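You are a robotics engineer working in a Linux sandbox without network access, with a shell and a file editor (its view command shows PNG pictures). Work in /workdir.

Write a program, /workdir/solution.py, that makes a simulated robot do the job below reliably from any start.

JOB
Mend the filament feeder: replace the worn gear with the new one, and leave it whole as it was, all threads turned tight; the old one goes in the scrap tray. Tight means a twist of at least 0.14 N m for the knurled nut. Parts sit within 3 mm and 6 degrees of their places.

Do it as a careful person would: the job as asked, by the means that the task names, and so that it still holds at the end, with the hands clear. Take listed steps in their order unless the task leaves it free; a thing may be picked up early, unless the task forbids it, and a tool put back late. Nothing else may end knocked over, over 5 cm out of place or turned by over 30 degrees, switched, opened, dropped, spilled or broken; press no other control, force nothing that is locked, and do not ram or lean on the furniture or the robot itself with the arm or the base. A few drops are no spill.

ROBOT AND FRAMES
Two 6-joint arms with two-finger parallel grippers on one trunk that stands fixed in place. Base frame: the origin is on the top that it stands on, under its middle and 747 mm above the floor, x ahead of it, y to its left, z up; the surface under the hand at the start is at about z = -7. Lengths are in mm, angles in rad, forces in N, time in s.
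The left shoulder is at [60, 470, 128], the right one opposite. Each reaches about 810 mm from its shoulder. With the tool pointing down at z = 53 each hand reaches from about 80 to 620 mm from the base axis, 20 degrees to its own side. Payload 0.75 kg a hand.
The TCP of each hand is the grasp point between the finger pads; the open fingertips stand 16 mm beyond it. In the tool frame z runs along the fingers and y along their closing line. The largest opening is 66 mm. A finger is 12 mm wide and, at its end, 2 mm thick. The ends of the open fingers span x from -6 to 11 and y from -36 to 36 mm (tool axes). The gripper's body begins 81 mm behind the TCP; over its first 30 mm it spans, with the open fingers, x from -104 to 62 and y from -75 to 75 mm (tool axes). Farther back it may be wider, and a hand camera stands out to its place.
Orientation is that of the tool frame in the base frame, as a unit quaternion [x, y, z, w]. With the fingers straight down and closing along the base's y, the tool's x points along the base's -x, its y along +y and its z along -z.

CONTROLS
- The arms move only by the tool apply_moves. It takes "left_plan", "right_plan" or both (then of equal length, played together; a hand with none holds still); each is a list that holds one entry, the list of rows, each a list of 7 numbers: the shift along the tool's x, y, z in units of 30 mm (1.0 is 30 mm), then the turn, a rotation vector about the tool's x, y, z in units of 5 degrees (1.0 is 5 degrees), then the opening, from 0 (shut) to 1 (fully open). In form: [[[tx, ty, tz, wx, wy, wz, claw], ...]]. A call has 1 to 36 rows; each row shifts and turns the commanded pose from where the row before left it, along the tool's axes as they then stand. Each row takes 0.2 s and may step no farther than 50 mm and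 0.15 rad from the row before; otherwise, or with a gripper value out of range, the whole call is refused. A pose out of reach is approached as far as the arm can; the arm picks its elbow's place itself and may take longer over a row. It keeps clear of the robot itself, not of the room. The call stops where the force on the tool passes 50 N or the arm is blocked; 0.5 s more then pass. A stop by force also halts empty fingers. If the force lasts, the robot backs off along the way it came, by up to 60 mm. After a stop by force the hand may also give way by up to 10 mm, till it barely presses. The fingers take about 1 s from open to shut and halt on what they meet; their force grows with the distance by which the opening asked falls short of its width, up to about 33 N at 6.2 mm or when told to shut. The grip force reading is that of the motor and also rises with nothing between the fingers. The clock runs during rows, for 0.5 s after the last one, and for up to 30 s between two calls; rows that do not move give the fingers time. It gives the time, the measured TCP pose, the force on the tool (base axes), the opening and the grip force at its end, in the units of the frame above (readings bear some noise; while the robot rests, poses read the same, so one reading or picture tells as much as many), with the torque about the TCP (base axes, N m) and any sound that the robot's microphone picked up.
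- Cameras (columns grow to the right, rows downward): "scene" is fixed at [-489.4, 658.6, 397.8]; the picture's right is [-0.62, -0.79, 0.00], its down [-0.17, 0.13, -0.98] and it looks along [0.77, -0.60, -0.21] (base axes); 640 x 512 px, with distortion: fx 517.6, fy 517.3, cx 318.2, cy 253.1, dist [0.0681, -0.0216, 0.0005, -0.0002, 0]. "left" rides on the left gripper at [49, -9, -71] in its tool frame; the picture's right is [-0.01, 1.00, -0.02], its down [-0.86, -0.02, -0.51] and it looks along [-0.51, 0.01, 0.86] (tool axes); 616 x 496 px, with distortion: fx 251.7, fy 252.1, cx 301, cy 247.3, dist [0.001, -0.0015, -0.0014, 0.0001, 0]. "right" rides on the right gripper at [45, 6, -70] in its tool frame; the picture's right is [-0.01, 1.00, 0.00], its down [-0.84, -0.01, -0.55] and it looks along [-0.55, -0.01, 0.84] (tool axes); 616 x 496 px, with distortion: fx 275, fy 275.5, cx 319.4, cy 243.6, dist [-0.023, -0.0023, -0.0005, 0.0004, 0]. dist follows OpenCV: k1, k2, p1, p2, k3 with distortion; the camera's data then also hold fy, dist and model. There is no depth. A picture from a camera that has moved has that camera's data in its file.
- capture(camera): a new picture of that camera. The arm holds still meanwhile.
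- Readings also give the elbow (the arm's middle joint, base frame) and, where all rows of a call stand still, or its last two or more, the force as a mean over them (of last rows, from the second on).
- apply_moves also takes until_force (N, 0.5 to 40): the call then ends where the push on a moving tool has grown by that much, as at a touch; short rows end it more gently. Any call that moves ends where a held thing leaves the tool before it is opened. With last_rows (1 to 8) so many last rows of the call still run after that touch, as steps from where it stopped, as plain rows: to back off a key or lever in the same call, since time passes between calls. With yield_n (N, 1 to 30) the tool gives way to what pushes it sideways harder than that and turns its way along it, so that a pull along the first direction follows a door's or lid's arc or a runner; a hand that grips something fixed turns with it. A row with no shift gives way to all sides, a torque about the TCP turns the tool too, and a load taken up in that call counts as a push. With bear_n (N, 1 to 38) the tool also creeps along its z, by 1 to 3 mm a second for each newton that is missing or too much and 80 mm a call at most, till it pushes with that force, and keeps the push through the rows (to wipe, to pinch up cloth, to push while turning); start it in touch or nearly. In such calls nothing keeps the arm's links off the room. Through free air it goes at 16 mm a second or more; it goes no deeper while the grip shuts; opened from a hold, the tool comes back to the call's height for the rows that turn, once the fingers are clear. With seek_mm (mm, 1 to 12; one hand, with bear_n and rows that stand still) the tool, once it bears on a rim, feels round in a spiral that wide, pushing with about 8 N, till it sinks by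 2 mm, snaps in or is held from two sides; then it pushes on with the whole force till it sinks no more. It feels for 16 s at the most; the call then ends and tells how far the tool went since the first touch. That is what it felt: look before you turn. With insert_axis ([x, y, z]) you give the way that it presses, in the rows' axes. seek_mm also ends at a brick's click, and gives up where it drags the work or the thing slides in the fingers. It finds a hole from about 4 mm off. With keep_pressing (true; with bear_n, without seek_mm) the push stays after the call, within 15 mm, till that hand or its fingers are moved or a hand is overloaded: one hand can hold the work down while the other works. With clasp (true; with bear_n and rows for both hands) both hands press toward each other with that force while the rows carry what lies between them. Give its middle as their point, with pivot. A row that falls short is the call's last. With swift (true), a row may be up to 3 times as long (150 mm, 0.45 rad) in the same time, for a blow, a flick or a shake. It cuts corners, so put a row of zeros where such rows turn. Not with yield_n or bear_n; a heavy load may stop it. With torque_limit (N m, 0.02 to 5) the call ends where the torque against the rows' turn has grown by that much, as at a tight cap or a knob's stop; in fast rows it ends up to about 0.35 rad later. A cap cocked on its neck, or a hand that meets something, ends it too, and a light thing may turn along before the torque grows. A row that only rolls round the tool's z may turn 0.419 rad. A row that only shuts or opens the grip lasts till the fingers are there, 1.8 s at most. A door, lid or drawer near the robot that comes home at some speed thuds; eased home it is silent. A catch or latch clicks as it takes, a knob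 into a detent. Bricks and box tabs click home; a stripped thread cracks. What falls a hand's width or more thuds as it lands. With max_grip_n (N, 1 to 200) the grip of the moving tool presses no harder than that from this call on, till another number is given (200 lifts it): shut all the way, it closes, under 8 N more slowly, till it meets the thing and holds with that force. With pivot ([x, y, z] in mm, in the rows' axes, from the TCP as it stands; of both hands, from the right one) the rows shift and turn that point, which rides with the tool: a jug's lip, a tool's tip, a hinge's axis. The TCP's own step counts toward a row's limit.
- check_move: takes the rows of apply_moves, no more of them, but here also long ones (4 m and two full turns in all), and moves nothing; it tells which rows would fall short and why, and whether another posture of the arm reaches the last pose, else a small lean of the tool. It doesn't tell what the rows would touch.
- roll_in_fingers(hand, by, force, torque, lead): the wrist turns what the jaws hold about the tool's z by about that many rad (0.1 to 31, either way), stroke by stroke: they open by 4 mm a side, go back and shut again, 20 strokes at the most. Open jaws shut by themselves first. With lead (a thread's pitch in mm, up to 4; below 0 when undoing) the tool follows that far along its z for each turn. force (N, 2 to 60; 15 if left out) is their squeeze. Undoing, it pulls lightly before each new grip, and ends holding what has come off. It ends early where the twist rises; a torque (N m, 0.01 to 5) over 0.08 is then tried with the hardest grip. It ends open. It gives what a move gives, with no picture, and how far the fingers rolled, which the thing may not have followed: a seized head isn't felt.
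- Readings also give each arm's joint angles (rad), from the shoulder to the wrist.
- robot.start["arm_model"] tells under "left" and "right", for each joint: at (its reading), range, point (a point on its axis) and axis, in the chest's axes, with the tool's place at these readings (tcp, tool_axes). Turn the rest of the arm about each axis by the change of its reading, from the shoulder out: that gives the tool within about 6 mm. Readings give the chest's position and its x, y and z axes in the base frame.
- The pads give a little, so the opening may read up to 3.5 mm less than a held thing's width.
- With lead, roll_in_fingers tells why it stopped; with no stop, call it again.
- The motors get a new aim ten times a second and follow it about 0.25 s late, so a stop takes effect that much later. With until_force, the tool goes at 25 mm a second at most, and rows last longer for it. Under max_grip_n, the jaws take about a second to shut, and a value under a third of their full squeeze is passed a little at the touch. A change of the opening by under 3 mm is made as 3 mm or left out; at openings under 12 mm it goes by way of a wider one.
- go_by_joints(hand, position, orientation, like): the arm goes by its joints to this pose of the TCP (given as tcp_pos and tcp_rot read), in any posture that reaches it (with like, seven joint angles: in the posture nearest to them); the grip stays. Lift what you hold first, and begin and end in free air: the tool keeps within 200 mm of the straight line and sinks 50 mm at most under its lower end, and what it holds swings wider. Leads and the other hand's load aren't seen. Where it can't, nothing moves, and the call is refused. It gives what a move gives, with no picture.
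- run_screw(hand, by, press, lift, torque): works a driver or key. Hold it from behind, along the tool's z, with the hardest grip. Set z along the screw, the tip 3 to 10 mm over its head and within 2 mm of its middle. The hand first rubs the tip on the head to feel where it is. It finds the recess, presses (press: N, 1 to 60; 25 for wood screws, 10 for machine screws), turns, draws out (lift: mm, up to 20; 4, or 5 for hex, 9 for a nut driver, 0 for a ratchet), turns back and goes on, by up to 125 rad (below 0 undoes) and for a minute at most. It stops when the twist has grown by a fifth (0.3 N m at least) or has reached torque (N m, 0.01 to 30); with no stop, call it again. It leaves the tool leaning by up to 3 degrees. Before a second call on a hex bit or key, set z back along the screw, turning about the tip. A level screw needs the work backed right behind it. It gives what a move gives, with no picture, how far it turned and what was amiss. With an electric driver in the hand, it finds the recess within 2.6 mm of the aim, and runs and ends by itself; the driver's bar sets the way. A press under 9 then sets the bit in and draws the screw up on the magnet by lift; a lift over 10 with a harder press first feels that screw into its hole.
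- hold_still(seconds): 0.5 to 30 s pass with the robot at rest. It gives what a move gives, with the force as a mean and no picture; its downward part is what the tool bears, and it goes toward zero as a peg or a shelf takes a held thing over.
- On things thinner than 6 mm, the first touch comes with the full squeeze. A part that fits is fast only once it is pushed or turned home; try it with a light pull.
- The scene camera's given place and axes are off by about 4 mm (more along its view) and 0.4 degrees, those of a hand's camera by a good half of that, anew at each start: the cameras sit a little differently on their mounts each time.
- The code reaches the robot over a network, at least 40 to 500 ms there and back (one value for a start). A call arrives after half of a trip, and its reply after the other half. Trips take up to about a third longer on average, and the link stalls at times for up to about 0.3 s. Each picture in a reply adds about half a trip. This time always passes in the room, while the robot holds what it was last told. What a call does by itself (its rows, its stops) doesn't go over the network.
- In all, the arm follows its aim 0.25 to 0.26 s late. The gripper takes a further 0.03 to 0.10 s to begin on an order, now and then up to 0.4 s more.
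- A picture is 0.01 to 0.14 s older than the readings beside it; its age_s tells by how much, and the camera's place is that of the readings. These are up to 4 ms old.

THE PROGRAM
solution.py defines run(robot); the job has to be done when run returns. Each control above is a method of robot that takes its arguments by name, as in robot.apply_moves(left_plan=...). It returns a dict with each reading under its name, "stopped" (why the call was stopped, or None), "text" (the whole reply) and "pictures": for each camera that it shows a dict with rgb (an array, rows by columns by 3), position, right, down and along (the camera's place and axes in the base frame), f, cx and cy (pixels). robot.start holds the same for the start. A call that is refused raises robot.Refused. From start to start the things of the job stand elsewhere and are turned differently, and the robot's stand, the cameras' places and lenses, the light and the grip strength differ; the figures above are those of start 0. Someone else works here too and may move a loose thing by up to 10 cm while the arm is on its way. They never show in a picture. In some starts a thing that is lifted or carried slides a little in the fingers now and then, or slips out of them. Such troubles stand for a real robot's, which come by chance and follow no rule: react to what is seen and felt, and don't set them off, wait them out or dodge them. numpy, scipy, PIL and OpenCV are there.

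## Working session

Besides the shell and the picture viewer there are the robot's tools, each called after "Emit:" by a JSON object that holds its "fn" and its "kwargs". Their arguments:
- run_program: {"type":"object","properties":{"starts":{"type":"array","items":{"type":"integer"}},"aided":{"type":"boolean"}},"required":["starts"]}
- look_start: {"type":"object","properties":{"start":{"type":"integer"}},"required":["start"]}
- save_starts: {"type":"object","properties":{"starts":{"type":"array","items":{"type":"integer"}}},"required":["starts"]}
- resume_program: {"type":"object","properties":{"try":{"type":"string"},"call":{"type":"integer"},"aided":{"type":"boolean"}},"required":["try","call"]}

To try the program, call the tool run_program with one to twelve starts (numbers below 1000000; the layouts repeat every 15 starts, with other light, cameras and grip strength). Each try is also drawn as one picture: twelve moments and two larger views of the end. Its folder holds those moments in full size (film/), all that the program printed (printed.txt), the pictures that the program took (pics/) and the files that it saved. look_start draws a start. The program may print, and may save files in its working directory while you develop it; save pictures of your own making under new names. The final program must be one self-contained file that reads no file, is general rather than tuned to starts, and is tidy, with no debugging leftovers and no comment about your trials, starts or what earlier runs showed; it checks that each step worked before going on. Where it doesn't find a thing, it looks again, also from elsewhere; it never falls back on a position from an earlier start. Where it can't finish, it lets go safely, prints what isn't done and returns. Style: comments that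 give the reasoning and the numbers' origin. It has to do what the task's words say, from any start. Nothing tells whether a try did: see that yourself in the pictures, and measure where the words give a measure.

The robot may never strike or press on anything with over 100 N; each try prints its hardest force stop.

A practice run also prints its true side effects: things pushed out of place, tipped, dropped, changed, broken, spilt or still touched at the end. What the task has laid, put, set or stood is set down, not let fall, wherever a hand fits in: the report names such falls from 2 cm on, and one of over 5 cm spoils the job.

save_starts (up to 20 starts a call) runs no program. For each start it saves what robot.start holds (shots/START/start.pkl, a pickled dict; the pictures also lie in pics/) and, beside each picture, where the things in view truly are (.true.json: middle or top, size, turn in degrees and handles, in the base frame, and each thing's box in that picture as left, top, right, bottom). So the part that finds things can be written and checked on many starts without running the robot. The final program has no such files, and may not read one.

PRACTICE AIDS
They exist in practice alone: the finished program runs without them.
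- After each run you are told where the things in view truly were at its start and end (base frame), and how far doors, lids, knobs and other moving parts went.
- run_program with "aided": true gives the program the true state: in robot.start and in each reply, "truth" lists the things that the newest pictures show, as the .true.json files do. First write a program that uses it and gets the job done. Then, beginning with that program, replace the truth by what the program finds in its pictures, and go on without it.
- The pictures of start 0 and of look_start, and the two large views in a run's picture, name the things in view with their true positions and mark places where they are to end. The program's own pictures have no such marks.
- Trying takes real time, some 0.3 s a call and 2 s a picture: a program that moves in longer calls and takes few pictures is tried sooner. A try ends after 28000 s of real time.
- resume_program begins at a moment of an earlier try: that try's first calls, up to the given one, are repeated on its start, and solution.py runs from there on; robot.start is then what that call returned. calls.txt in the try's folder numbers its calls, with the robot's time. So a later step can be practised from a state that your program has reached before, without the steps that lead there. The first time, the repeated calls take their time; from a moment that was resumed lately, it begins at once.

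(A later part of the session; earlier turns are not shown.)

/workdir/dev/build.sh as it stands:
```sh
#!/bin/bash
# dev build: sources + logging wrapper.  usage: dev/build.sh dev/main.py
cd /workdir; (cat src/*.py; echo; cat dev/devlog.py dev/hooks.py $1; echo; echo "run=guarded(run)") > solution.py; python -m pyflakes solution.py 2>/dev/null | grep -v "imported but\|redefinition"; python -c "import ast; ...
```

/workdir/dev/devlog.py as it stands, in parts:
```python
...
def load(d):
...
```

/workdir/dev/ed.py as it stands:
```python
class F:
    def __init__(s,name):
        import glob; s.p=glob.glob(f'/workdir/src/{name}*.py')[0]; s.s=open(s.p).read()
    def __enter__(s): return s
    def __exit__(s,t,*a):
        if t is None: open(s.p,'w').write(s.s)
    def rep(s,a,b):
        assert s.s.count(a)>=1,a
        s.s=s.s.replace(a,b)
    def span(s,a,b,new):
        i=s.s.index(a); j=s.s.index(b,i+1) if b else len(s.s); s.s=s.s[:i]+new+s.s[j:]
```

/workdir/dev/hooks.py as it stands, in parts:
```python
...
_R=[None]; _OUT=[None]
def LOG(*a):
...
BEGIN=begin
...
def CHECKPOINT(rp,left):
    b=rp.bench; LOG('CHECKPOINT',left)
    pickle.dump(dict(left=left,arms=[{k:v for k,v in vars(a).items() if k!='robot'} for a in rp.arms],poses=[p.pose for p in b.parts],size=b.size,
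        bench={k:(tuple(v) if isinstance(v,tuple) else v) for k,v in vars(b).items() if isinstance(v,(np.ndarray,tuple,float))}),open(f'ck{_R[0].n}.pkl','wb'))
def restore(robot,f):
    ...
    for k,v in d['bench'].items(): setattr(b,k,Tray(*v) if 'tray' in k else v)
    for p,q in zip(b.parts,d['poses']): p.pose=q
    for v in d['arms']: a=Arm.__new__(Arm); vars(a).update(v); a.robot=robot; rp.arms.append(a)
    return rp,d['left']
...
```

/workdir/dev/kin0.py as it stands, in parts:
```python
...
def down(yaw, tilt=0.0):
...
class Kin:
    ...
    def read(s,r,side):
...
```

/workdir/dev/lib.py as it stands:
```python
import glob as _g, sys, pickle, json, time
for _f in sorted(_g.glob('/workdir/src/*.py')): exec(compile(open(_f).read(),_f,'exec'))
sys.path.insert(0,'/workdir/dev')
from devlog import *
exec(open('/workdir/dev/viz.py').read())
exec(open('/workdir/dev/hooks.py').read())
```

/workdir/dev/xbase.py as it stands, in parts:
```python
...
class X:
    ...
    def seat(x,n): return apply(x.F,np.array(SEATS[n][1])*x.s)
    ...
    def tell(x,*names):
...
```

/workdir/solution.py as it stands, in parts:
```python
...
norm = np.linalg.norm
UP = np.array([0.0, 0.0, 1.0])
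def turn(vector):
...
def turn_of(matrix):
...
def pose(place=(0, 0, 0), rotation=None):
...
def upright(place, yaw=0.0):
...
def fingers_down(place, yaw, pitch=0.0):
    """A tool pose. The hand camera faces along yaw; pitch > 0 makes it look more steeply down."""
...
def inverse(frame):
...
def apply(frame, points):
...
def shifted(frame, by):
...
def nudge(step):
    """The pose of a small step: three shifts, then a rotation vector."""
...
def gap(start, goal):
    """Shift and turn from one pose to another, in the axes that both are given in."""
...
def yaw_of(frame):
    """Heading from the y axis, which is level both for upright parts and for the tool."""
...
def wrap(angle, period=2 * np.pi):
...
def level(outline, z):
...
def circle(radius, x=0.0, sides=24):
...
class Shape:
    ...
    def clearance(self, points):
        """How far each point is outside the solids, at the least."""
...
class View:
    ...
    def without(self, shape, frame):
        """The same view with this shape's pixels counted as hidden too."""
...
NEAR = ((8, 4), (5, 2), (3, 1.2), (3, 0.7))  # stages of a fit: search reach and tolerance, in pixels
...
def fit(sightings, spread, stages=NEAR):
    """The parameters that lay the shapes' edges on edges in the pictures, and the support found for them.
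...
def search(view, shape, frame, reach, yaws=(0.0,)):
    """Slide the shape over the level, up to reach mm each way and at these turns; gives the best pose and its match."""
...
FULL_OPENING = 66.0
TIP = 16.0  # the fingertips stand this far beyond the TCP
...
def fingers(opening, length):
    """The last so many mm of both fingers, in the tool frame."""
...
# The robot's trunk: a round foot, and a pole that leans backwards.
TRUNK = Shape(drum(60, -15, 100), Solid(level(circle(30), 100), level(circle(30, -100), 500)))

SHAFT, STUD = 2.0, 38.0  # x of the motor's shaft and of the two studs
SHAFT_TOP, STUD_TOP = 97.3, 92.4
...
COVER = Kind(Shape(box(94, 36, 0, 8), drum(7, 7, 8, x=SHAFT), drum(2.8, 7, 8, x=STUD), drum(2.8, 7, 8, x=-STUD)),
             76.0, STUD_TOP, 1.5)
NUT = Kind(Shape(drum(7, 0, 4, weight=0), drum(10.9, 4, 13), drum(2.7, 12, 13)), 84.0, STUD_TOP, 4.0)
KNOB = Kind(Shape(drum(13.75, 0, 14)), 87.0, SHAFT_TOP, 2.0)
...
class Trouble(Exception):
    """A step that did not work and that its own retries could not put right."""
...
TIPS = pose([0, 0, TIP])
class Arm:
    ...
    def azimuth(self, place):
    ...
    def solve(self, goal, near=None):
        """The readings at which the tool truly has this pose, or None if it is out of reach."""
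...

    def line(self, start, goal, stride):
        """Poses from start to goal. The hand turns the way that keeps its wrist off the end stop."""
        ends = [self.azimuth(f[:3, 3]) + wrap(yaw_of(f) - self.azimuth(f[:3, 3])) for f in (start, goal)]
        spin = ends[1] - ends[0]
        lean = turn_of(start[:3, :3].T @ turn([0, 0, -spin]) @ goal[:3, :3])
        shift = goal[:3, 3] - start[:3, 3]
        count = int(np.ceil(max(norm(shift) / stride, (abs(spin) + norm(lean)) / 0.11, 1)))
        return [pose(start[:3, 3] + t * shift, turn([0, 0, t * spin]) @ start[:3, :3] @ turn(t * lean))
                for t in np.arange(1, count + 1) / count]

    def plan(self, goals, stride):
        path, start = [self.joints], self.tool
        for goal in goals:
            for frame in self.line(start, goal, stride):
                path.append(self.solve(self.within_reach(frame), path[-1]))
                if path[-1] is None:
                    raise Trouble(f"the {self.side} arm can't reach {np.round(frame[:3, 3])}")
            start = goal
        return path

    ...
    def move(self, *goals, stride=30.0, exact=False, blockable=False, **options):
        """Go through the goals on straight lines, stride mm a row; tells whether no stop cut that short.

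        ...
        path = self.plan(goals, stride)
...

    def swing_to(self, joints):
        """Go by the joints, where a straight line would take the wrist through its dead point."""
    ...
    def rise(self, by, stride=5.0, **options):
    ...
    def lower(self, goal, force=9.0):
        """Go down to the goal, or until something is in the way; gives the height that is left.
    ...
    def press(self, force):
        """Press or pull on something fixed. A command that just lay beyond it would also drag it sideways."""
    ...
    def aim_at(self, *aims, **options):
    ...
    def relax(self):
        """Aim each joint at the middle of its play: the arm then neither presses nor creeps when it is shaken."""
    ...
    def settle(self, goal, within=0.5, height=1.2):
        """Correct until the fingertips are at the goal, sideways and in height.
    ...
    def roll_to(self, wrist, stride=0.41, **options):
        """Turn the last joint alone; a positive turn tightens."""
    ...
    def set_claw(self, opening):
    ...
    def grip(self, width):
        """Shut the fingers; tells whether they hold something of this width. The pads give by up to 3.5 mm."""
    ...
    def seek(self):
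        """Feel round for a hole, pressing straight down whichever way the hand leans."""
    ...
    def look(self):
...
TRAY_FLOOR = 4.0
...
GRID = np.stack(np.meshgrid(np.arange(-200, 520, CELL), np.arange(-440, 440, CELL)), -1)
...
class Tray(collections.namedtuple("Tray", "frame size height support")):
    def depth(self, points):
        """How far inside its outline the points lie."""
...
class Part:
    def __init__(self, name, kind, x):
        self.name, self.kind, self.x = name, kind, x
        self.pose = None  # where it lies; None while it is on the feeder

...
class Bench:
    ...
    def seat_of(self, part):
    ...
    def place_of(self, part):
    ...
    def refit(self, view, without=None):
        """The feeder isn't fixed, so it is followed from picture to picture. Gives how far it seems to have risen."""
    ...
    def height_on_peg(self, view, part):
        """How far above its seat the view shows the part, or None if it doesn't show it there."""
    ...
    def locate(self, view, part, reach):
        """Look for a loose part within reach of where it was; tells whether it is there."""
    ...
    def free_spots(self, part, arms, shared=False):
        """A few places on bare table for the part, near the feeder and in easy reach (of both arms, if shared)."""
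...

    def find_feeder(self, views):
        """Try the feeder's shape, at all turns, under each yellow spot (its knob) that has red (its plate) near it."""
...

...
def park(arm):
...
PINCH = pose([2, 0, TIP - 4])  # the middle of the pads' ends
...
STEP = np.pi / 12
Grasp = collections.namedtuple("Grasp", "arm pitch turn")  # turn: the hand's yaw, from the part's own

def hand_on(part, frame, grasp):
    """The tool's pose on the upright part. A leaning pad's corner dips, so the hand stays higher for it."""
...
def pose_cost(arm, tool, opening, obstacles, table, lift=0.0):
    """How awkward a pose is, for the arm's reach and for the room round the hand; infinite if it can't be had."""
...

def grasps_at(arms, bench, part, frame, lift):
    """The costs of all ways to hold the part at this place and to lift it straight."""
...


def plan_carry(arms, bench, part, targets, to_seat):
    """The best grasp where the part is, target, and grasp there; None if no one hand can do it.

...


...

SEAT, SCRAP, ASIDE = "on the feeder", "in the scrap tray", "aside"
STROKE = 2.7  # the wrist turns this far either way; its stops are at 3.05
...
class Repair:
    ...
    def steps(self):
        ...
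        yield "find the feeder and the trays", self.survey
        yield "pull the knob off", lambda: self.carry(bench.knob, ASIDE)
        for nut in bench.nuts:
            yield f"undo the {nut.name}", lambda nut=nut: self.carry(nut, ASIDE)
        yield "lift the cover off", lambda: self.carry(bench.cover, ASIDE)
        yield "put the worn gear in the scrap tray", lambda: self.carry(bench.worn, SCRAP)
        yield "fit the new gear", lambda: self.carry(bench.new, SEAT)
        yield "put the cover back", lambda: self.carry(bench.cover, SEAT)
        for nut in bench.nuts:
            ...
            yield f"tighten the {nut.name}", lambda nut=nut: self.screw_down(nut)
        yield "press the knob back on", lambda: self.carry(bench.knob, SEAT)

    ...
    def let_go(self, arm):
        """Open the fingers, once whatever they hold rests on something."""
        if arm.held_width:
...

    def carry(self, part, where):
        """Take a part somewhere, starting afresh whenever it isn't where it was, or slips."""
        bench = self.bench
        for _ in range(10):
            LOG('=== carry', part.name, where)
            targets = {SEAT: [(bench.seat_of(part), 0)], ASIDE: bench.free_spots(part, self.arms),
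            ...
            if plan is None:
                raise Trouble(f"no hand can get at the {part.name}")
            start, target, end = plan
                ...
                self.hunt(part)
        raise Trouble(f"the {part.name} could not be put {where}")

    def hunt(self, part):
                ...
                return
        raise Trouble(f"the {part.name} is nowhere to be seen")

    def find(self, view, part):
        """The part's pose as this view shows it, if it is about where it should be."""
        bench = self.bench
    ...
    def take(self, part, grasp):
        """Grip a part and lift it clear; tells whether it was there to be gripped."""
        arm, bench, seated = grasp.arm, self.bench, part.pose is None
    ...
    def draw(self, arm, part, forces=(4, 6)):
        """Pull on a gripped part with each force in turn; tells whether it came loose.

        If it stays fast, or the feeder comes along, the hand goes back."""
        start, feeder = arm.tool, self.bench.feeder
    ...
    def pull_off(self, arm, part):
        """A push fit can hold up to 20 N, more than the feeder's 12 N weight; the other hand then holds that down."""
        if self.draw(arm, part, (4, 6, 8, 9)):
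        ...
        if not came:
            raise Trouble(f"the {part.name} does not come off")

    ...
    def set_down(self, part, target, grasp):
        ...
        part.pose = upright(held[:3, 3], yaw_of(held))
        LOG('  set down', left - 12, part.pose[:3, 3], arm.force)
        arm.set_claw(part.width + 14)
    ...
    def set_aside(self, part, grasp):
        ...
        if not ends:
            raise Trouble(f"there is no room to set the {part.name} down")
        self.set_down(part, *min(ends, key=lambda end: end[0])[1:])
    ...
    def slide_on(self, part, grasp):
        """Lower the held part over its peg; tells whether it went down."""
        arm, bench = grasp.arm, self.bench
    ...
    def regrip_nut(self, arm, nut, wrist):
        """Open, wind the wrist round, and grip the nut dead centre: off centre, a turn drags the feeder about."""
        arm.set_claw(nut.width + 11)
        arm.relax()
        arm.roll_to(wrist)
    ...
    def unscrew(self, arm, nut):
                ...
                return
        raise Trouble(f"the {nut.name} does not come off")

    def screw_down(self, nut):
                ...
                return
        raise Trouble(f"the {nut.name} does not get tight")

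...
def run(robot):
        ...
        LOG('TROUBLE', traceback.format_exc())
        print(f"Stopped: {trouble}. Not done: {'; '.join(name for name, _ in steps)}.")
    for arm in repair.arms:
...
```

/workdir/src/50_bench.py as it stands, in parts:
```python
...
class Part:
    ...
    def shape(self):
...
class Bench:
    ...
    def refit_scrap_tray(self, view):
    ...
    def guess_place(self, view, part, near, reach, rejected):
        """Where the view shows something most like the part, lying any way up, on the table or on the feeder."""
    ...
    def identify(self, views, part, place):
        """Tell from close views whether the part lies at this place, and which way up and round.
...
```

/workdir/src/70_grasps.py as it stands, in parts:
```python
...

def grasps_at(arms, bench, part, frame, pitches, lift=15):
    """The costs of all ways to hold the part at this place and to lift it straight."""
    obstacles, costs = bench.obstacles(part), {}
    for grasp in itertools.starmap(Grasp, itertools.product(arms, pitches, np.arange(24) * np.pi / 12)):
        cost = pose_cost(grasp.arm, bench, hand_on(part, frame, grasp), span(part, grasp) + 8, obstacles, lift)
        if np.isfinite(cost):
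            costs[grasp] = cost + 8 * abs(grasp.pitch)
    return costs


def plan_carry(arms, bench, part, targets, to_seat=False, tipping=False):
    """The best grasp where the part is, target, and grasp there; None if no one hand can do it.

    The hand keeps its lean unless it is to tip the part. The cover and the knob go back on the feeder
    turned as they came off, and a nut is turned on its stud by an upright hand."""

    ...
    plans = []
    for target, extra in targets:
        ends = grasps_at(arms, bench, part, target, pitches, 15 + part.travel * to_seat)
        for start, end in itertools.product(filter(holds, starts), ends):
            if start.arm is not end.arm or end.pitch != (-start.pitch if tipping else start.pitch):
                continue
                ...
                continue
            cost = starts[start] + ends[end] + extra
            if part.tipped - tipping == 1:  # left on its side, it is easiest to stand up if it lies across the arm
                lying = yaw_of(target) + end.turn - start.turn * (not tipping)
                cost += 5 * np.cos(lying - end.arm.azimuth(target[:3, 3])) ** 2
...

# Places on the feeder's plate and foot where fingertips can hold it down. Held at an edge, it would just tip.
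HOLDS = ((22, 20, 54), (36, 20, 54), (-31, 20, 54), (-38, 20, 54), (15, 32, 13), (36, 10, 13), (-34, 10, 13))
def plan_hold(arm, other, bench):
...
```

```bash
cd /workdir && cp src/80_job.py dev/old_80_job.py && cat > src/80_job.py <<'EOF'
# ---------------------------------------------------------------------------
# The repair.
# ---------------------------------------------------------------------------

SEAT, SCRAP, ASIDE = "on the feeder", "in the scrap tray", "aside"
STROKE = 2.7  # the wrist turns this far either way; its stops are at 3.05
TIGHT = 0.28  # N m, as read: the 0.14 asked for, 0.07 of friction in the wrist, and as much again for its scatter


class Repair:
    def __init__(self, robot):
        self.arms = [Arm(robot, side) for side in ("left", "right")]
        self.bench = Bench()
        self.grip = None  # the held part's pose in the tool frame

    def steps(self):
        """The steps in the order of the feeder's leaflet."""
        bench, step = self.bench, functools.partial
        yield "find the feeder, the trays and the new gear", self.survey
        yield "pull the knob off", step(self.carry, bench.knob, ASIDE)
        for nut in bench.nuts:
            yield f"undo the {nut.name}", step(self.carry, nut, ASIDE)
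        yield "lift the cover off", step(self.carry, bench.cover, ASIDE)
        yield "put the worn gear in the scrap tray", step(self.carry, bench.worn, SCRAP)
        yield "fit the new gear", step(self.carry, bench.new, SEAT)
        yield "put the cover back", step(self.carry, bench.cover, SEAT)
        for nut in bench.nuts:
            yield f"screw the {nut.name} on tight", step(self.fasten, nut)
        yield "press the knob back on", step(self.carry, bench.knob, SEAT)

    def survey(self):
        self.arms = survey(self.arms, self.bench)
        self.hunt(self.bench.new)

    def other(self, arm):
        return self.arms[self.arms[0] is arm]

    def travel(self, arm, goal):
        """Go up, across above the feeder's height, and down to the goal; tells whether the hand got there."""
        park(self.other(arm))
        clear = self.bench.table + 101 * self.bench.size + TIP + 27  # a held gear hangs 12 mm below the fingertips
        for _ in range(3):
            miss = gap(arm.tool, goal)
            if norm(miss[:2]) > 8 or norm(miss[3:]) > 0.1:
                if arm.tool[2, 3] < clear - 5:
                    arm.rise(clear - arm.tool[2, 3], stride=12.0)
                if not arm.move(shifted(goal, UP * max(clear - goal[2, 3], 0)), stride=16.0 if arm.held_width else 30.0):
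                    continue
            return arm.lower(goal) < 8
        return False

    def let_go(self, arm):
        """Open the fingers, once whatever they hold rests on something."""
        if arm.held_width:
            arm.lower(shifted(arm.tool, (self.bench.table + TIP - arm.tool[2, 3]) * UP))
            arm.relax()
        if arm.claw == 0 and not arm.parked:
            arm.set_claw(arm.opening + 12)

    # Finding parts.

    def find(self, view, part):
        """The part's pose as this view shows it, if it is about where it should be."""
        bench = self.bench
        if part.pose is not None:
            return part.pose if bench.locate(view, part, 12) else None
        bench.refit(view)
        height = bench.height_on_peg(view, part)
        return None if height is None else shifted(bench.seat_of(part), height * UP)

    def looks_at(self, place, distance, part):
        for arm, tool in plan_looks(self.arms, self.bench, place, distance, part):
            arm.claw = FULL_OPENING
            self.travel(arm, tool)
            yield arm.look()

    def hunt(self, part):
        """Find a part that was moved or has fallen. Looks from high up give guesses, and close ones check them."""
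        bench = self.bench
        last, rejected = bench.place_of(part)[:3, 3], []
        LOG('HUNT', part.name, last)
        over_peg = norm(last[:2] - bench.seat_of(part)[:2, 3]) < 25
        part.pose = upright(last)
        # Things are moved by up to 100 mm, but a fallen part may roll anywhere.
        for middle, reach in ((last, 120), (last, 250), ((300, 250), 250), ((300, -250), 250), ((0, 250), 200), ((0, -250), 200)):
            for view in self.looks_at([*middle[:2], bench.table], 130 + reach / 2, part):
                if norm(middle[:2] - bench.feeder[:2, 3]) < 100 and bench.refit(view, reach=110) is not None:
                    if over_peg and bench.height_on_peg(view, part) is not None:
                        part.pose, part.tipped = None, 0
                        return
                place = bench.guess_place(view, part, middle, reach, rejected)
                if place is not None:
                    if bench.identify(list(self.looks_at(place, 70, part)), part, place):
                        return
                    rejected.append(place)
        raise Trouble(f"the {part.name} is nowhere to be seen")

    # Moving parts.

    def carry(self, part, where):
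        """Take a part somewhere, starting afresh whenever it isn't where it was, or slips."""
        bench, failed = self.bench, []
        for _ in range(14):
            LOG('=== carry', part.name, where, part.tipped)
            plan, leg = self.next_leg(part, where, failed)
            arm = plan.start.arm
            try:
                if self.take(part, plan.start):
                    if plan.end.pitch != plan.start.pitch:
                        self.note_tipping(part, plan.start)
                    if self.put_on(part, plan.end) if leg is SEAT else self.put_down(part, plan, leg):
                        if leg is where:
                            return
                    else:
                        failed.append(plan.start)
                    continue
                failed.append(plan.start)
            except Slip:
                LOG('SLIP', part.name, arm.tool[:3, 3])
                part.pose = arm.tool @ self.grip
            self.hunt(part)
            if where is ASIDE and bench.place_of(part)[2, 3] < bench.table + 8:
                return
        raise Trouble(f"the {part.name} could not be put {where}")

    def next_leg(self, part, where, failed):
        """A plan and where it leads. A part may first have to be stood up, or set where the other hand can take over."""
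        bench = self.bench
        plan_for = functools.partial(plan_carry, self.arms, bench, part, failed)
        if where is SCRAP:
            plan = plan_for(bench.scrap_spots())
        elif where is SEAT and not part.tipped:
            plan = plan_for([(bench.seat_of(part), 0)], to_seat=True)
        else:
            plan, where = plan_for(bench.free_spots(part, self.arms), tipping=where is SEAT), ASIDE
        if plan is None:
            plan, where = plan_for(bench.free_spots(part, self.arms, shared=not part.tipped)), ASIDE
        if plan is None:
            raise Trouble(f"no hand can get at the {part.name}")
        return plan, where

    def note_tipping(self, part, grasp):
        """Describe the held part as it will stand once the hand leans the other way."""
        tool = grasp.arm.tool
        frame = upright((tool @ self.grip)[:3, 3], yaw_of(tool) + np.pi * (grasp.pitch < 0))
        self.grip = inverse(tool) @ frame @ part.rests[part.tipped] @ inverse(part.rests[part.tipped - 1])
        part.tipped -= 1

    def take(self, part, grasp):
        """Grip a part and lift it clear; tells whether it was there to be gripped."""
        arm, seated, width = grasp.arm, part.pose is None, span(part, grasp)
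        arm.claw = min(width + (8 if seated else grasp.gap), FULL_OPENING)
        hover = UP * max(22, seated * (part.travel + 5))
        if not self.travel(arm, shifted(hand_on(part, self.bench.place_of(part), grasp), hover)):
            return False
        frame = self.find(arm.look(), part)
        if frame is None:
            return False
        goal = hand_on(part, frame, grasp)
        if norm(arm.miss(goal)[:2]) > 2:
            arm.settle(shifted(goal, UP * (arm.tool[2, 3] - goal[2, 3] - 2)), within=1.0, height=3.0)
        frame = self.find(arm.look(), part) if arm.lower(goal) < 4 else None
        if frame is None:
            LOG('  not lowered, or not seen', arm.miss(goal)[:3])
            return False
        arm.settle(hand_on(part, frame, grasp), within=0.5 if seated else 1.0)
        if seated and part.kind is NUT:
            self.unscrew(arm, part)
        elif not self.close_on(arm, frame, width):
            arm.set_claw(max(width, arm.opening) + 8)
            return False
        elif seated:
            self.pull_off(arm, part)
        if seated:
            part.pose = frame
            arm.rise(part.travel + 4, stride=4.0)
        return True

    def close_on(self, arm, frame, width):
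        gripped = arm.grip(width)
        self.grip = inverse(arm.tool) @ frame
        self.grip[1, 3] = 0  # the fingers centre it
        LOG('  grip', gripped, arm.opening, self.grip[:3, 3])
        return gripped

    def see_grip(self, arm, view, part):
        """Measure how the part sits in the fingers, where it may have slid or swung."""
        pinch = arm.tool @ PINCH
        starts = [arm.tool @ self.grip, search(view, part.shape, arm.tool @ self.grip, 8)[0]]
        best = 0.31
        for start, tilt in itertools.product(starts, (0.01, 0.2)):
            held = inverse(pinch) @ start
            step, support = fit(lambda x: [(view, part.shape, pinch @ nudge(x) @ held)], [3, 1, 2, 0.01, tilt, 0.02], NEAR * 2)
            if support > best + 0.04:  # a freer fit has to be clearly better
                best, self.grip = support, PINCH @ nudge(step) @ held
                LOG('  in hand', part.name, tilt, support, step * [1, 1, 1, 57, 57, 57], self.grip[:3, 3])

    def draw(self, arm, part, forces=(4, 6)):
        """Pull on a gripped part with each force in turn; tells whether it came loose.

        If it stays fast, or the feeder comes along, the hand goes back."""
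        start, feeder = arm.tool, self.bench.feeder
        for force in forces:
            arm.press(force * UP)
            LOG('    pull', force, arm.tool[:3, 3] - start[:3, 3], arm.force)
            if 1.2 < arm.tool[2, 3] - start[2, 3] < 4:
                arm.move(shifted(start, 5.5 * UP), stride=1.5, exact=True, blockable=True)
            if arm.tool[2, 3] - start[2, 3] >= 3:
                break
        risen = arm.tool[2, 3] - start[2, 3]
        LOG('  draw', part.name, risen, arm.force, arm.heard)
        if risen >= 3:
            along = self.bench.refit(arm.look().without(part.shape, arm.tool @ self.grip), part)
            LOG('  along', along)
            if along is not None and along < risen / 2:
                return True
            self.bench.feeder = feeder
            arm.move(start, stride=1.5, exact=True, blockable=True)
        arm.relax()
        return False

    def pull_off(self, arm, part):
        """A push fit can hold up to 20 N, more than the feeder's 12 N weight; the other hand then holds that down."""
        if not self.draw(arm, part, (4, 6, 8, 9)):
            with self.holding_down(self.other(arm)):
                if not self.draw(arm, part, range(10, 30, 2)):
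                    raise Trouble(f"the {part.name} does not come off")

    @contextlib.contextmanager
    def holding_down(self, arm):
        """For the time being, this hand presses the feeder on the table with 20 N."""
        far, *_, near, above = plan_hold(arm, self.other(arm), self.bench)
        at_rest, low = arm.joints, arm.solve(far)
        high = low - [0, 0.4, 0, 0, 0, 0]
        arm.set_claw(0)
        arm.swing_to(high)
        try:
            arm.aim_at(*np.linspace(high, low, 9)[1:])
            arm.move(near, stride=10.0, exact=True)
            arm.move(above, stride=3.0, exact=True)
            arm.lower(shifted(above, -14 * UP))
            for force in (10, 20, 20):
                arm.press(-force * UP)
            LOG('  holding', apply(inverse(self.bench.feeder), (arm.tool @ TIPS)[:3, 3]), arm.force)
            yield
        finally:
            arm.press(0 * UP)
            arm.move(above, stride=3.0, exact=True)
            arm.move(far, stride=10.0, exact=True)
            arm.aim_at(*np.linspace(low, high, 7)[1:])
            arm.swing_to(at_rest)
            park(arm)

    def put_down(self, part, plan, where):
        """Set the held part down as planned, or else on another free spot; tells whether it is seen where it is wanted."""
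        bench, arm, target = self.bench, plan.end.arm, plan.target
        if where is SCRAP:  # the tray may have been moved
            spot = inverse(bench.scrap_tray.frame) @ target
            self.travel(arm, shifted(hand_on(part, target, plan.end), 130 * UP))
            target = bench.scrap_tray.frame @ spot if bench.refit_scrap_tray(arm.look()) else None
        as_planned = target is not None and self.set_down(part, target, plan.end)
        if not as_planned:
            self.set_aside(part, plan.end)
        view = arm.look()
        if not bench.locate(view, part, 8):
            return False
        if where is SCRAP and as_planned:
            arm.rise(110, stride=12.0)
            return bench.refit_scrap_tray(arm.look()) and bench.scrap_tray.depth(part.pose[:3, 3]) > 10
        return where is ASIDE

    def set_down(self, part, target, grasp):
        """Lower the held part by touch. It is let go only if it stopped at the expected height; tells whether it was."""
        arm = grasp.arm
        if self.travel(arm, shifted(hand_on(part, target, grasp), 25 * UP)):
            self.see_grip(arm, arm.look(), part)
            goal = upright(target[:3, 3], yaw_of(arm.tool @ self.grip)) @ inverse(self.grip)
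            height = arm.lower(shifted(goal, -12 * UP), force=7.0) - 12
            LOG('  set down', height, arm.force)
            if height < 5:
                arm.relax()
                held = arm.tool @ self.grip
                part.pose = upright(held[:3, 3], yaw_of(held))
                arm.set_claw(arm.opening + 15)
                arm.rise(22)
                return True
        self.bench.avoid(target)
        return False

    def set_aside(self, part, grasp):
        for _ in range(4):
            ends = [(cost + extra, target, end) for target, extra in self.bench.free_spots(part, [grasp.arm])
                    for end, cost in grasps_at([grasp.arm], self.bench, part, target, [grasp.pitch]).items()]
            if ends and self.set_down(part, *min(ends, key=lambda end: end[0])[1:]):
                return
        raise Trouble(f"there is no room to set the {part.name} down")

    def put_on(self, part, grasp):
        """Put the held part on its peg; tells whether it is seen to sit there. Failing that, it is set down again."""
        arm, bench = grasp.arm, self.bench
        if part.kind is NUT:  # the wrist is wound back for a whole stroke
            grasp = grasp._replace(turn=arm.azimuth(bench.seat_of(part)[:3, 3]) + 2.5 - yaw_of(bench.feeder))
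        for _ in range(4):
            goal = self.line_up(part, grasp)
            if goal is None:
                break
            if self.slide_on(arm, part, goal) and self.make_fast(arm, part):
                arm.relax()
                arm.set_claw(part.width + 8)
                part.pose = None
                arm.rise(max(20, part.travel))
                frame = self.find(arm.look(), part)
                return frame is not None and frame[2, 3] < bench.seat_of(part)[2, 3] + (6 if part.kind is NUT else 2)
            arm.rise(part.travel + 12 - self.height_held(arm, part), stride=3.0)
        self.set_aside(part, grasp)
        return False

    def line_up(self, part, grasp):
        """Bring the held part above its peg. Gives the tool's pose at which it is seated; None if it needs a new grip."""
        arm, bench = grasp.arm, self.bench
        for height in (14, 100, 14):  # from higher up, a feeder that was moved comes into view again
            self.travel(arm, shifted(hand_on(part, bench.seat_of(part), grasp), (part.travel + height) * UP))
            view = arm.look()
            self.see_grip(arm, view, part)
            held = arm.tool @ self.grip
            if bench.refit(view.without(part.shape, held), reach=height + 10) is not None and height < 20:
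                goal = upright(bench.seat_of(part)[:3, 3], yaw_of(bench.feeder if part.kind in (COVER, KNOB) else held))
                goal = goal @ inverse(self.grip)
                lean = norm(gap(arm.tool, goal)[3:5])
                # A nut turns about the wrist's axis, so it has to be gripped on that axis.
                askew = lean > 0.07 or abs(self.grip[0, 3]) > 2 if part.kind is NUT else lean > 0.25
                return None if askew else goal
        return None

    def height_held(self, arm, part):
        return (arm.tool @ self.grip)[2, 3] - self.bench.seat_of(part)[2, 3]

    def slide_on(self, arm, part, goal):
        """Lower the held part over its peg; tells whether it went down."""
        arm.heard = ""
        arm.move(shifted(goal, (part.travel + 7) * UP), shifted(goal, (part.travel + 2) * UP), stride=1.5, exact=True)
        arm.settle(shifted(goal, (part.travel + 2) * UP), within=0.4)
        arm.lower(shifted(goal, (part.travel - 6) * UP), force=7.0)
        touch = self.height_held(arm, part)
        LOG('  touch', touch - part.travel, arm.miss(goal)[:3] @ self.bench.feeder[:3, :3], arm.force)
        if touch > part.travel - 1.5:  # the holes leave about 0.6 mm of play, which is about what the pictures tell
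            arm.seek()
            LOG('  sought', self.height_held(arm, part) - part.travel, arm.miss(goal)[:3] @ self.bench.feeder[:3, :3], arm.force)
            if self.height_held(arm, part) > touch - 2:
                return False
        if part.kind is NUT:  # it rests on its thread
            return True
        arm.lower(shifted(arm.tool, -(self.height_held(arm, part) + 8) * UP))
        LOG('  down', self.height_held(arm, part), arm.force)
        return self.height_held(arm, part) < (4.5 if part.kind is KNOB else 3)

    def make_fast(self, arm, part):
        """Start a nut on its thread, or press the knob until it snaps home; tells whether that went well."""
        if part.kind is NUT:
            arm.press(-2 * UP)
            arm.roll_to(STROKE)
        if part.kind is KNOB:
            for force in range(8, 41, 4):  # push fits take up to 28 N
                if "snap" not in arm.heard:
                    arm.press(-force * UP)
                    LOG('  press', force, self.height_held(arm, part), arm.force, arm.heard)
            arm.press(0 * UP)
            return "snap" in arm.heard or not self.draw(arm, part)
        return True

    # Turning the nuts. Their thread is 4 mm long, and a stroke takes 0.7 mm of that.

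    def regrip_nut(self, arm, nut, wrist):
        """Open, wind the wrist round, and grip the nut dead centre: off centre, a turn drags the feeder about.

        Gives the nut's height above its seat, or NaN if the picture doesn't tell."""
        bench = self.bench
        for _ in range(3):
            arm.set_claw(nut.width + 11)
            arm.relax()
            arm.roll_to(wrist)
            view = arm.look()
            bench.refit(view.without(nut.shape, shifted(bench.seat_of(nut), 2 * UP)), nut)
            height = bench.height_on_peg(view, nut)
            frame = shifted(bench.seat_of(nut), UP * (2 if height is None else height))
            goal = fingers_down(frame[:3, 3] + (TIP + nut.hold) * UP, yaw_of(arm.tool))
            arm.settle(goal)
            if self.close_on(arm, frame, nut.width) and abs(arm.miss(goal)[2]) < 4.5:
                return np.nan if height is None else height
        arm.set_claw(nut.width + 11)
        raise Slip

    def feeder_turned(self, arm, nut):
        """Tells whether the feeder has turned along with the nut since the last picture."""
        before = yaw_of(self.bench.feeder)
        self.bench.refit(arm.look().without(nut.shape, arm.tool @ self.grip), nut)
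        return abs(wrap(yaw_of(self.bench.feeder) - before)) > 0.05

    def unscrew(self, arm, nut):
        """The first bit is turned slowly and checked, since a tight nut can take the whole feeder round with it."""
        for stroke in range(14):
            height = self.regrip_nut(arm, nut, STROKE)
            if stroke == 0:
                arm.roll_to(STROKE - 0.2, stride=0.05)
                if self.feeder_turned(arm, nut):
                    with self.holding_down(self.other(arm)):
                        arm.roll_to(STROKE - 0.6, stride=0.05)
            arm.roll_to(-STROKE)
            if not height < 2.7 and self.draw(arm, nut):
                return
        raise Trouble(f"the {nut.name} does not come off")

    def fasten(self, nut):
        for _ in range(3):
            self.carry(nut, SEAT)
            place = self.bench.seat_of(nut)[:3, 3] + (TIP + nut.hold + 4) * UP
            arm = next(arm for arm in self.arms if not arm.parked)
            arm.claw = nut.width + 11
            self.travel(arm, fingers_down(place, yaw_of(arm.tool)))
            try:
                tight = self.screw_down(arm, nut)
            except Slip:
                tight = False
            arm.set_claw(nut.width + 11)
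            arm.rise(25)
            if self.find(arm.look(), nut) is not None and tight:
                return
        raise Trouble(f"the {nut.name} does not get tight")

    def screw_down(self, arm, nut):
        """Tells whether the nut got tight on its seat. The last strokes are slow, as a stop comes 0.25 s late."""
        for _ in range(12):
            height = self.regrip_nut(arm, nut, -STROKE)
            free = arm.roll_to(STROKE, stride=0.41 if height > 1.7 else 0.12, torque_limit=0.12)
            LOG('  stroke', height, free, arm.wrist, arm.twist)
            if not free or arm.twist > 0.12:
                height = self.regrip_nut(arm, nut, -1.0)
                if self.tighten(arm, nut):
                    return not height > 1.8
        return False

    def tighten(self, arm, nut):
        """Turn on in small steps until three readings in a row show the twist; tells whether it was reached."""
        twists = [0.0, 0.0]
        with contextlib.ExitStack() as stack:
            helped = False
            for step in range(1, 50):
                arm.roll_to(arm.wrist + 0.04 * (twists[-1] < TIGHT))
                twists.append(arm.twist)
                if min(twists[-3:]) >= TIGHT:
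                    break
                if step % 7 == 0 and self.feeder_turned(arm, nut):
                    if helped:
                        break
                    stack.enter_context(self.holding_down(self.other(arm)))
                    helped = True
        LOG('  tighten', arm.wrist, np.array(twists))
        return np.mean(twists[-3:]) > 0.22  # pads that grip badly slip first; this still leaves 0.15 beyond the friction


def run(robot):
    robot = BEGIN(robot)
    repair = Repair(robot)
    steps = list(repair.steps())
    try:
        while steps:
            steps[0][1]()
            steps.pop(0)
            CHECKPOINT(repair, len(steps))
    except (Trouble, robot.Refused) as trouble:
        LOG('TROUBLE', traceback.format_exc())
        print(f"Stopped: {trouble}. Not done: {'; '.join(name for name, _ in steps)}.")
    for arm in repair.arms:
        with contextlib.suppress(Trouble, Slip, robot.Refused):
            repair.let_go(arm)
        with contextlib.suppress(Trouble, robot.Refused):
            park(arm)
EOF
cat > /tmp/e.py <<'EOF'
exec(open('/workdir/dev/ed.py').read())
with F('70') as f:
    f.rep('''Grasp = collections.namedtuple("Grasp", "arm pitch turn")  # turn: the hand's yaw, from the part's own''',
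          '''# turn: the hand's yaw, from the part's own. gap: how much wider than the part the fingers open.
Grasp = collections.namedtuple("Grasp", "arm pitch turn gap")''')
    f.span('def grasps_at','def plan_carry','''def grasps_at(arms, bench, part, frame, pitches, lift=15):
    """The costs of all ways to hold the part at this place and to lift it straight."""
    obstacles, costs = bench.obstacles(part), {}
    for grasp in itertools.starmap(Grasp, itertools.product(arms, pitches, np.arange(24) * np.pi / 12, [8])):
        tool, width = hand_on(part, frame, grasp), span(part, grasp)
        cost = pose_cost(grasp.arm, bench, tool, min(width + 8, FULL_OPENING), obstacles, lift)
        if np.isfinite(cost):
            roomy = obstacles.clearance(apply(tool, fingers(round(width + 18), 75).points)).min() > 3
            costs[grasp._replace(gap=18) if roomy else grasp] = cost + 8 * abs(grasp.pitch)
    return costs


''')
    f.rep('def plan_carry(arms, bench, part, targets,','def plan_carry(arms, bench, part, failed, targets,')
    f.rep('''    turned as they came off, and a nut is turned on its stud by an upright hand."""''','''    turned as they came off, and a nut is turned on its stud by an upright hand. Grasps like those that failed cost more."""''')
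    f.rep('''            cost = starts[start] + ends[end] + extra
''','''            cost = starts[start] + ends[end] + extra
            cost += 2 * sum(other.arm is start.arm and np.cos(other.turn - start.turn) > 0.8 for other in failed)
''')
    f.rep('''# Places on the feeder's plate''','''def plan_looks(arms, bench, place, distance, part):
    """Up to three poses of one hand that point at a place from this distance, each turned well away from the others."""
    obstacles, looks, chosen = bench.obstacles(part), [], []
    for arm, yaw, pitch in itertools.product(arms, np.arange(18) * np.pi / 9, (0.5, 0.15, -0.25, -0.6)):
        tool = fingers_down(place, yaw, pitch) @ pose([0, 0, -distance])
        cost = pose_cost(arm, bench, tool, FULL_OPENING, obstacles) + 4 * abs(pitch - 0.15) + arm.parked
        looks.append((cost + max(150 - norm(apply(tool, [0, 0, -100])[:2] - POLE), 0) / 10, arm, yaw, tool))
    for cost, arm, yaw, tool in sorted(looks, key=lambda look: look[0]):
        if np.isfinite(cost) and all(arm is first and np.cos(yaw - yaw_of(other)) < 0.3 for first, other in chosen):
            chosen.append((arm, tool))
    return chosen[:3]


# Places on the feeder's plate''')
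with F('50') as f:
    f.rep('''    def find_feeder(self''','''    def avoid(self, spot):
        self.room[norm(GRID - spot[:2, 3], axis=2) < 45] = 0

    def scrap_spots(self):
        """The middle of the scrap tray, or else a place toward one of its sides."""
        for shift in itertools.product((-0.2, 0, 0.2), repeat=2):
            yield self.scrap_tray.frame @ pose([*(self.scrap_tray.size * shift), TRAY_FLOOR]), 10 * norm(shift)

    def find_feeder(self''')
with F('35') as f:
    f.rep('''level(circle(30, -100), 500)))
''','''level(circle(30, -100), 500)))
POLE = np.array([-30.0, 0.0])  # at the height of a working hand
''')
with F('40') as f:
    f.span('    def line(self','    def plan(self','''    def line(self, start, goal, stride):
        """Poses from start to goal: straight, or in an arc if that would pass close by the trunk.

        The hand turns the way that keeps its wrist off the end stop."""
        ends = [self.azimuth(f[:3, 3]) + wrap(yaw_of(f) - self.azimuth(f[:3, 3])) for f in (start, goal)]
        spin = ends[1] - ends[0]
        lean = turn_of(start[:3, :3].T @ turn([0, 0, -spin]) @ goal[:3, :3])
        count = int(np.ceil(max(norm(goal[:3, 3] - start[:3, 3]) / stride, (abs(spin) + norm(lean)) / 0.11, 1)))
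        places = np.linspace(start[:3, 3], goal[:3, 3], count + 1)
        x, y = (places[:, :2] - POLE).T
        radius, angle = np.hypot(x, y), np.arctan2(y, x)
        if radius.min() < min(radius[0], radius[-1], 190) - 5:
            radius, angle = np.linspace(radius[0], radius[-1], count + 1), np.linspace(angle[0], angle[-1], count + 1)
            places[:, :2] = POLE + np.transpose(radius * [np.cos(angle), np.sin(angle)])
        return [pose(place, turn([0, 0, t * spin]) @ start[:3, :3] @ turn(t * lean))
                for place, t in zip(places, np.linspace(0, 1, count + 1))][1:]

''')
    f.rep('''"""Go through the goals on straight lines, stride''','''"""Go through the goals, stride''')
s=open('/workdir/dev/hooks.py').read()
s=s.replace("poses=[p.pose for p in b.parts]","poses=[(p.pose,p.tipped) for p in b.parts]").replace("p.pose=q","p.pose,p.tipped=q")
open('/workdir/dev/hooks.py','w').write(s)
EOF
python /tmp/e.py && dev/build.sh && wc -l solution.py
```

```text
1800 solution.py
```

```bash
cd /workdir && cat > /tmp/e.py <<'EOF'
exec(open('/workdir/dev/ed.py').read())
with F('80') as f:
    f.span('    def hunt(self','    # Moving parts','''    def is_on_peg(self, part):
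        """Find the feeder afresh from high up, then look closely whether the part sits on it."""
        bench = self.bench
        for view in self.looks_at(bench.feeder[:3, 3], 220, part):
            if bench.refit(view, part, reach=110) is not None:
                break
        return any(bench.refit(view, part) is not None and bench.height_on_peg(view, part) is not None
                   for view in self.looks_at(bench.seat_of(part)[:3, 3], 70, part))

    def hunt(self, part):
        """Find a part that was moved or has fallen. Looks from high up give guesses, and close ones check them."""
        bench = self.bench
        last, rejected = bench.place_of(part)[:3, 3], []
        LOG('HUNT', part.name, last)
        part.pose = upright(last)
        if norm(last[:2] - bench.seat_of(part)[:2, 3]) < 25 and self.is_on_peg(part):
            part.pose, part.tipped = None, 0
            return
        # Things are moved by up to 100 mm, but a fallen part may roll anywhere.
        for middle, reach in ((last, 120), (last, 250), ((300, 250), 250), ((300, -250), 250), ((0, 250), 200), ((0, -250), 200)):
            for view in self.looks_at([*middle[:2], bench.table], 130 + reach / 2, part):
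                place = bench.guess_place(view, part, middle, reach, rejected)
                if place is not None:
                    if bench.identify(list(self.looks_at(place, 70, part)), part, place):
                        return
                    rejected.append(place)
        raise Trouble(f"the {part.name} is nowhere to be seen")

    def is_in_scrap_tray(self, part):
        """Find the tray afresh from high up, and the part in it."""
        bench = self.bench
        for view in self.looks_at(bench.scrap_tray.frame[:3, 3], 200, part):
            if bench.refit_scrap_tray(view) and bench.locate(view, part, 8):
                return bench.scrap_tray.depth(part.pose[:3, 3]) > 8
        return False

''')
    f.span('''                    if self.put_on(part, plan.end) if''','''            self.hunt(part)
            if where''','''                    placed = self.put_on(part, plan.end) if leg is SEAT else self.put_down(part, plan, leg)
                    if placed and leg is where:
                        return
                    failed += [plan.start] * (not placed)
                    continue
                failed.append(plan.start)
            except Slip:
                LOG('SLIP', part.name, arm.tool[:3, 3])
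                part.pose = arm.tool @ self.grip
                arm.set_claw(part.width + 8)  # they may have shut on the peg
''')
    f.span('''        as_planned = target is''','    def set_down','''        if target is None or not self.set_down(part, target, plan.end):
            self.set_aside(part, plan.end)
        return bench.locate(arm.look(), part, 8) and (where is ASIDE or self.is_in_scrap_tray(part))

''')
    f.rep('arm.set_claw(arm.opening + 15)','arm.set_claw(arm.opening + grasp.gap)')
    f.rep('''        yield "press the knob back on", step(self.carry, bench.knob, SEAT)
''','''        yield "press the knob back on", step(self.carry, bench.knob, SEAT)
        yield "check the work", self.check
''')
    f.rep('''    def other(self''','''    def check(self):
        bench = self.bench
        unseen = [part for part in bench.parts if part is not bench.worn]
        for view in self.looks_at(bench.feeder[:3, 3], 170, None):
            if bench.refit(view) is not None:
                unseen = [part for part in unseen if part is not bench.new and bench.height_on_peg(view, part) is None]
            if not unseen:
                break
        if not self.is_in_scrap_tray(bench.worn):
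            self.hunt(bench.worn)
            self.carry(bench.worn, SCRAP)
        if unseen:
            raise Trouble(f"the {unseen[0].name} is not seen on the feeder")

    def other(self''')
    f.rep('''        unseen = [part for part in bench.parts if part is not bench.worn]
''','''        unseen = [bench.cover, *bench.nuts, bench.knob]  # the cover hides the gear
''')
    f.rep("if part is not bench.new and bench.height_on_peg","if bench.height_on_peg")
EOF
python /tmp/e.py && dev/build.sh; cat > /tmp/t.py <<'EOF'
exec(open('/workdir/dev/lib.py').read())
_OUT[0]=sys.stdout
class N: n=0
_R[0]=N
# offline planning check from old checkpoints
d=pickle.load(open('/workdir/runs/023_start5/ck358.pkl','rb'))
d['poses']=[(p,0) for p in d['poses']]; d['bench']['unknown']=np.zeros(GRID.shape[:2]); pickle.dump(d,open('/workdir/runs/tmp.pkl','wb'))
rp,left=restore(None,'tmp.pkl'); b=rp.bench
for part,where,tip in ((b.new,SEAT,0),(b.new,SEAT,1),(b.nuts[0],SEAT,2),(b.nuts[0],SEAT,1),(b.knob,SEAT,1),(b.knob,SEAT,2),(b.worn,SCRAP,1),(b.cover,SEAT,0)):
    part.tipped=tip; t=time.time(); p,leg=rp.next_leg(part,where,[]); print(part.name,tip,leg,p.start[1:],p.end[1:],round(time.time()-t,1)); part.tipped=0
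for pl,dist in ((b.parts_tray.frame[:3,3],190),(b.new.pose[:3,3],70),(b.feeder[:3,3],220),(b.seat_of(b.worn)[:3,3],70),([300,250,0],255),([0,-250,0],230)):
    t=time.time(); print([(a.side,T[:3,3].round(),round(np.degrees(yaw_of(T)))) for a,T in plan_looks(rp.arms,b,pl,dist,b.new)],round(time.time()-t,1))
EOF
python /tmp/t.py; rm runs/tmp.pkl
```

```text
0   plan 0.69 right 0.0 15 15 [119.48 -93.97  51.41] t 666.3
new gear 0 on the feeder (np.float64(0.0), np.float64(0.2617993877991494), 18) (np.float64(0.0), np.float64(0.2617993877991494), 8) 1.3
0   no plan
0   plan 1.22 right 0.0 90 60 [305.   -70.    -1.46] t 666.3
new gear 1 aside (np.float64(0.0), np.float64(1.5707963267948966), 8) (np.float64(0.0), np.float64(1.0471975511965976), 18) 4.4
0   plan 14.23 right -0.79 240 330 [ 240.   -185.     -1.46] t 666.3
first nut 2 aside (-0.7853981633974483, np.float64(4.1887902047863905), 18) (0.7853981633974483, np.float64(5.759586531581287), 18) 1.0
0   plan 16.87 right -0.79 180 60 [ 240.   -185.     -1.46] t 666.3
first nut 1 aside (-0.7853981633974483, np.float64(3.141592653589793), 18) (0.7853981633974483, np.float64(1.0471975511965976), 18) 1.1
0   plan 13.11 right 0.79 0 105 [ 265.   -125.     -1.46] t 666.3
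knob 1 aside (0.7853981633974483, np.float64(0.0), 18) (-0.7853981633974483, np.float64(1.832595714594046), 18) 1.1
0   plan 14.19 right -0.79 60 330 [ 265.   -125.     -1.46] t 666.3
knob 2 aside (-0.7853981633974483, np.float64(1.0471975511965976), 18) (0.7853981633974483, np.float64(5.759586531581287), 18) 1.1
0   plan 0.1 left 0.0 270 240 [231.46  22.96   2.53] t 160.4
worn gear 1 in the scrap tray (np.float64(0.0), np.float64(4.71238898038469), 18) (np.float64(0.0), np.float64(4.1887902047863905), 18) 9.1
0   plan 0.01 right 0.0 0 0 [118.69 -95.76  72.95] t 666.3
cover 0 on the feeder (np.float64(0.0), np.float64(0.0), 18) (np.float64(0.0), np.float64(0.0), 18) 1.4
[('right', array([ -89., -151.,  186.]), 140), ('right', array([ -41., -159.,  186.]), 20), ('right', array([ -89., -187.,  186.]), -140)] 0.2
[('right', array([  17., -153.,   72.]), 40), ('right', array([  -1., -156.,   72.]), 160), ('right', array([  17., -166.,   72.]), -40)] 0.2
[('right', array([124., -63., 216.]), 80), ('right', array([152., -96., 216.]), 0), ('right', array([  88., -107.,  216.]), -160)] 0.2
[('right', array([121., -84., 121.]), 80), ('right', array([130., -94., 121.]), 0), ('right', array([109., -94., 121.]), 180)] 0.2
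[('left', array([329., 226., 252.]), -40), ('left', array([281., 217., 252.]), -120), ('left', array([329., 274., 252.]), 40)] 0.2
[('right', array([  -6., -216.,  227.]), 100), ('right', array([ -34., -250.,  227.]), 180), ('right', array([  32., -238.,  227.]), 20)] 0.2
```

```bash
cd /workdir && cat > /tmp/e.py <<'EOF'
exec(open('/workdir/dev/ed.py').read())
with F('70') as f:
    f.rep('''    for target, extra in targets:
        ends =''','''    for target, extra in targets:
        if any(plan.cost < extra for plan in plans):
            continue
        ends =''')
with F('50') as f:
    f.rep('product((-0.2, 0, 0.2), repeat=2)','product((0, -0.2, 0.2), repeat=2)')
EOF
python /tmp/e.py && dev/build.sh
```

```text
(no output)
```

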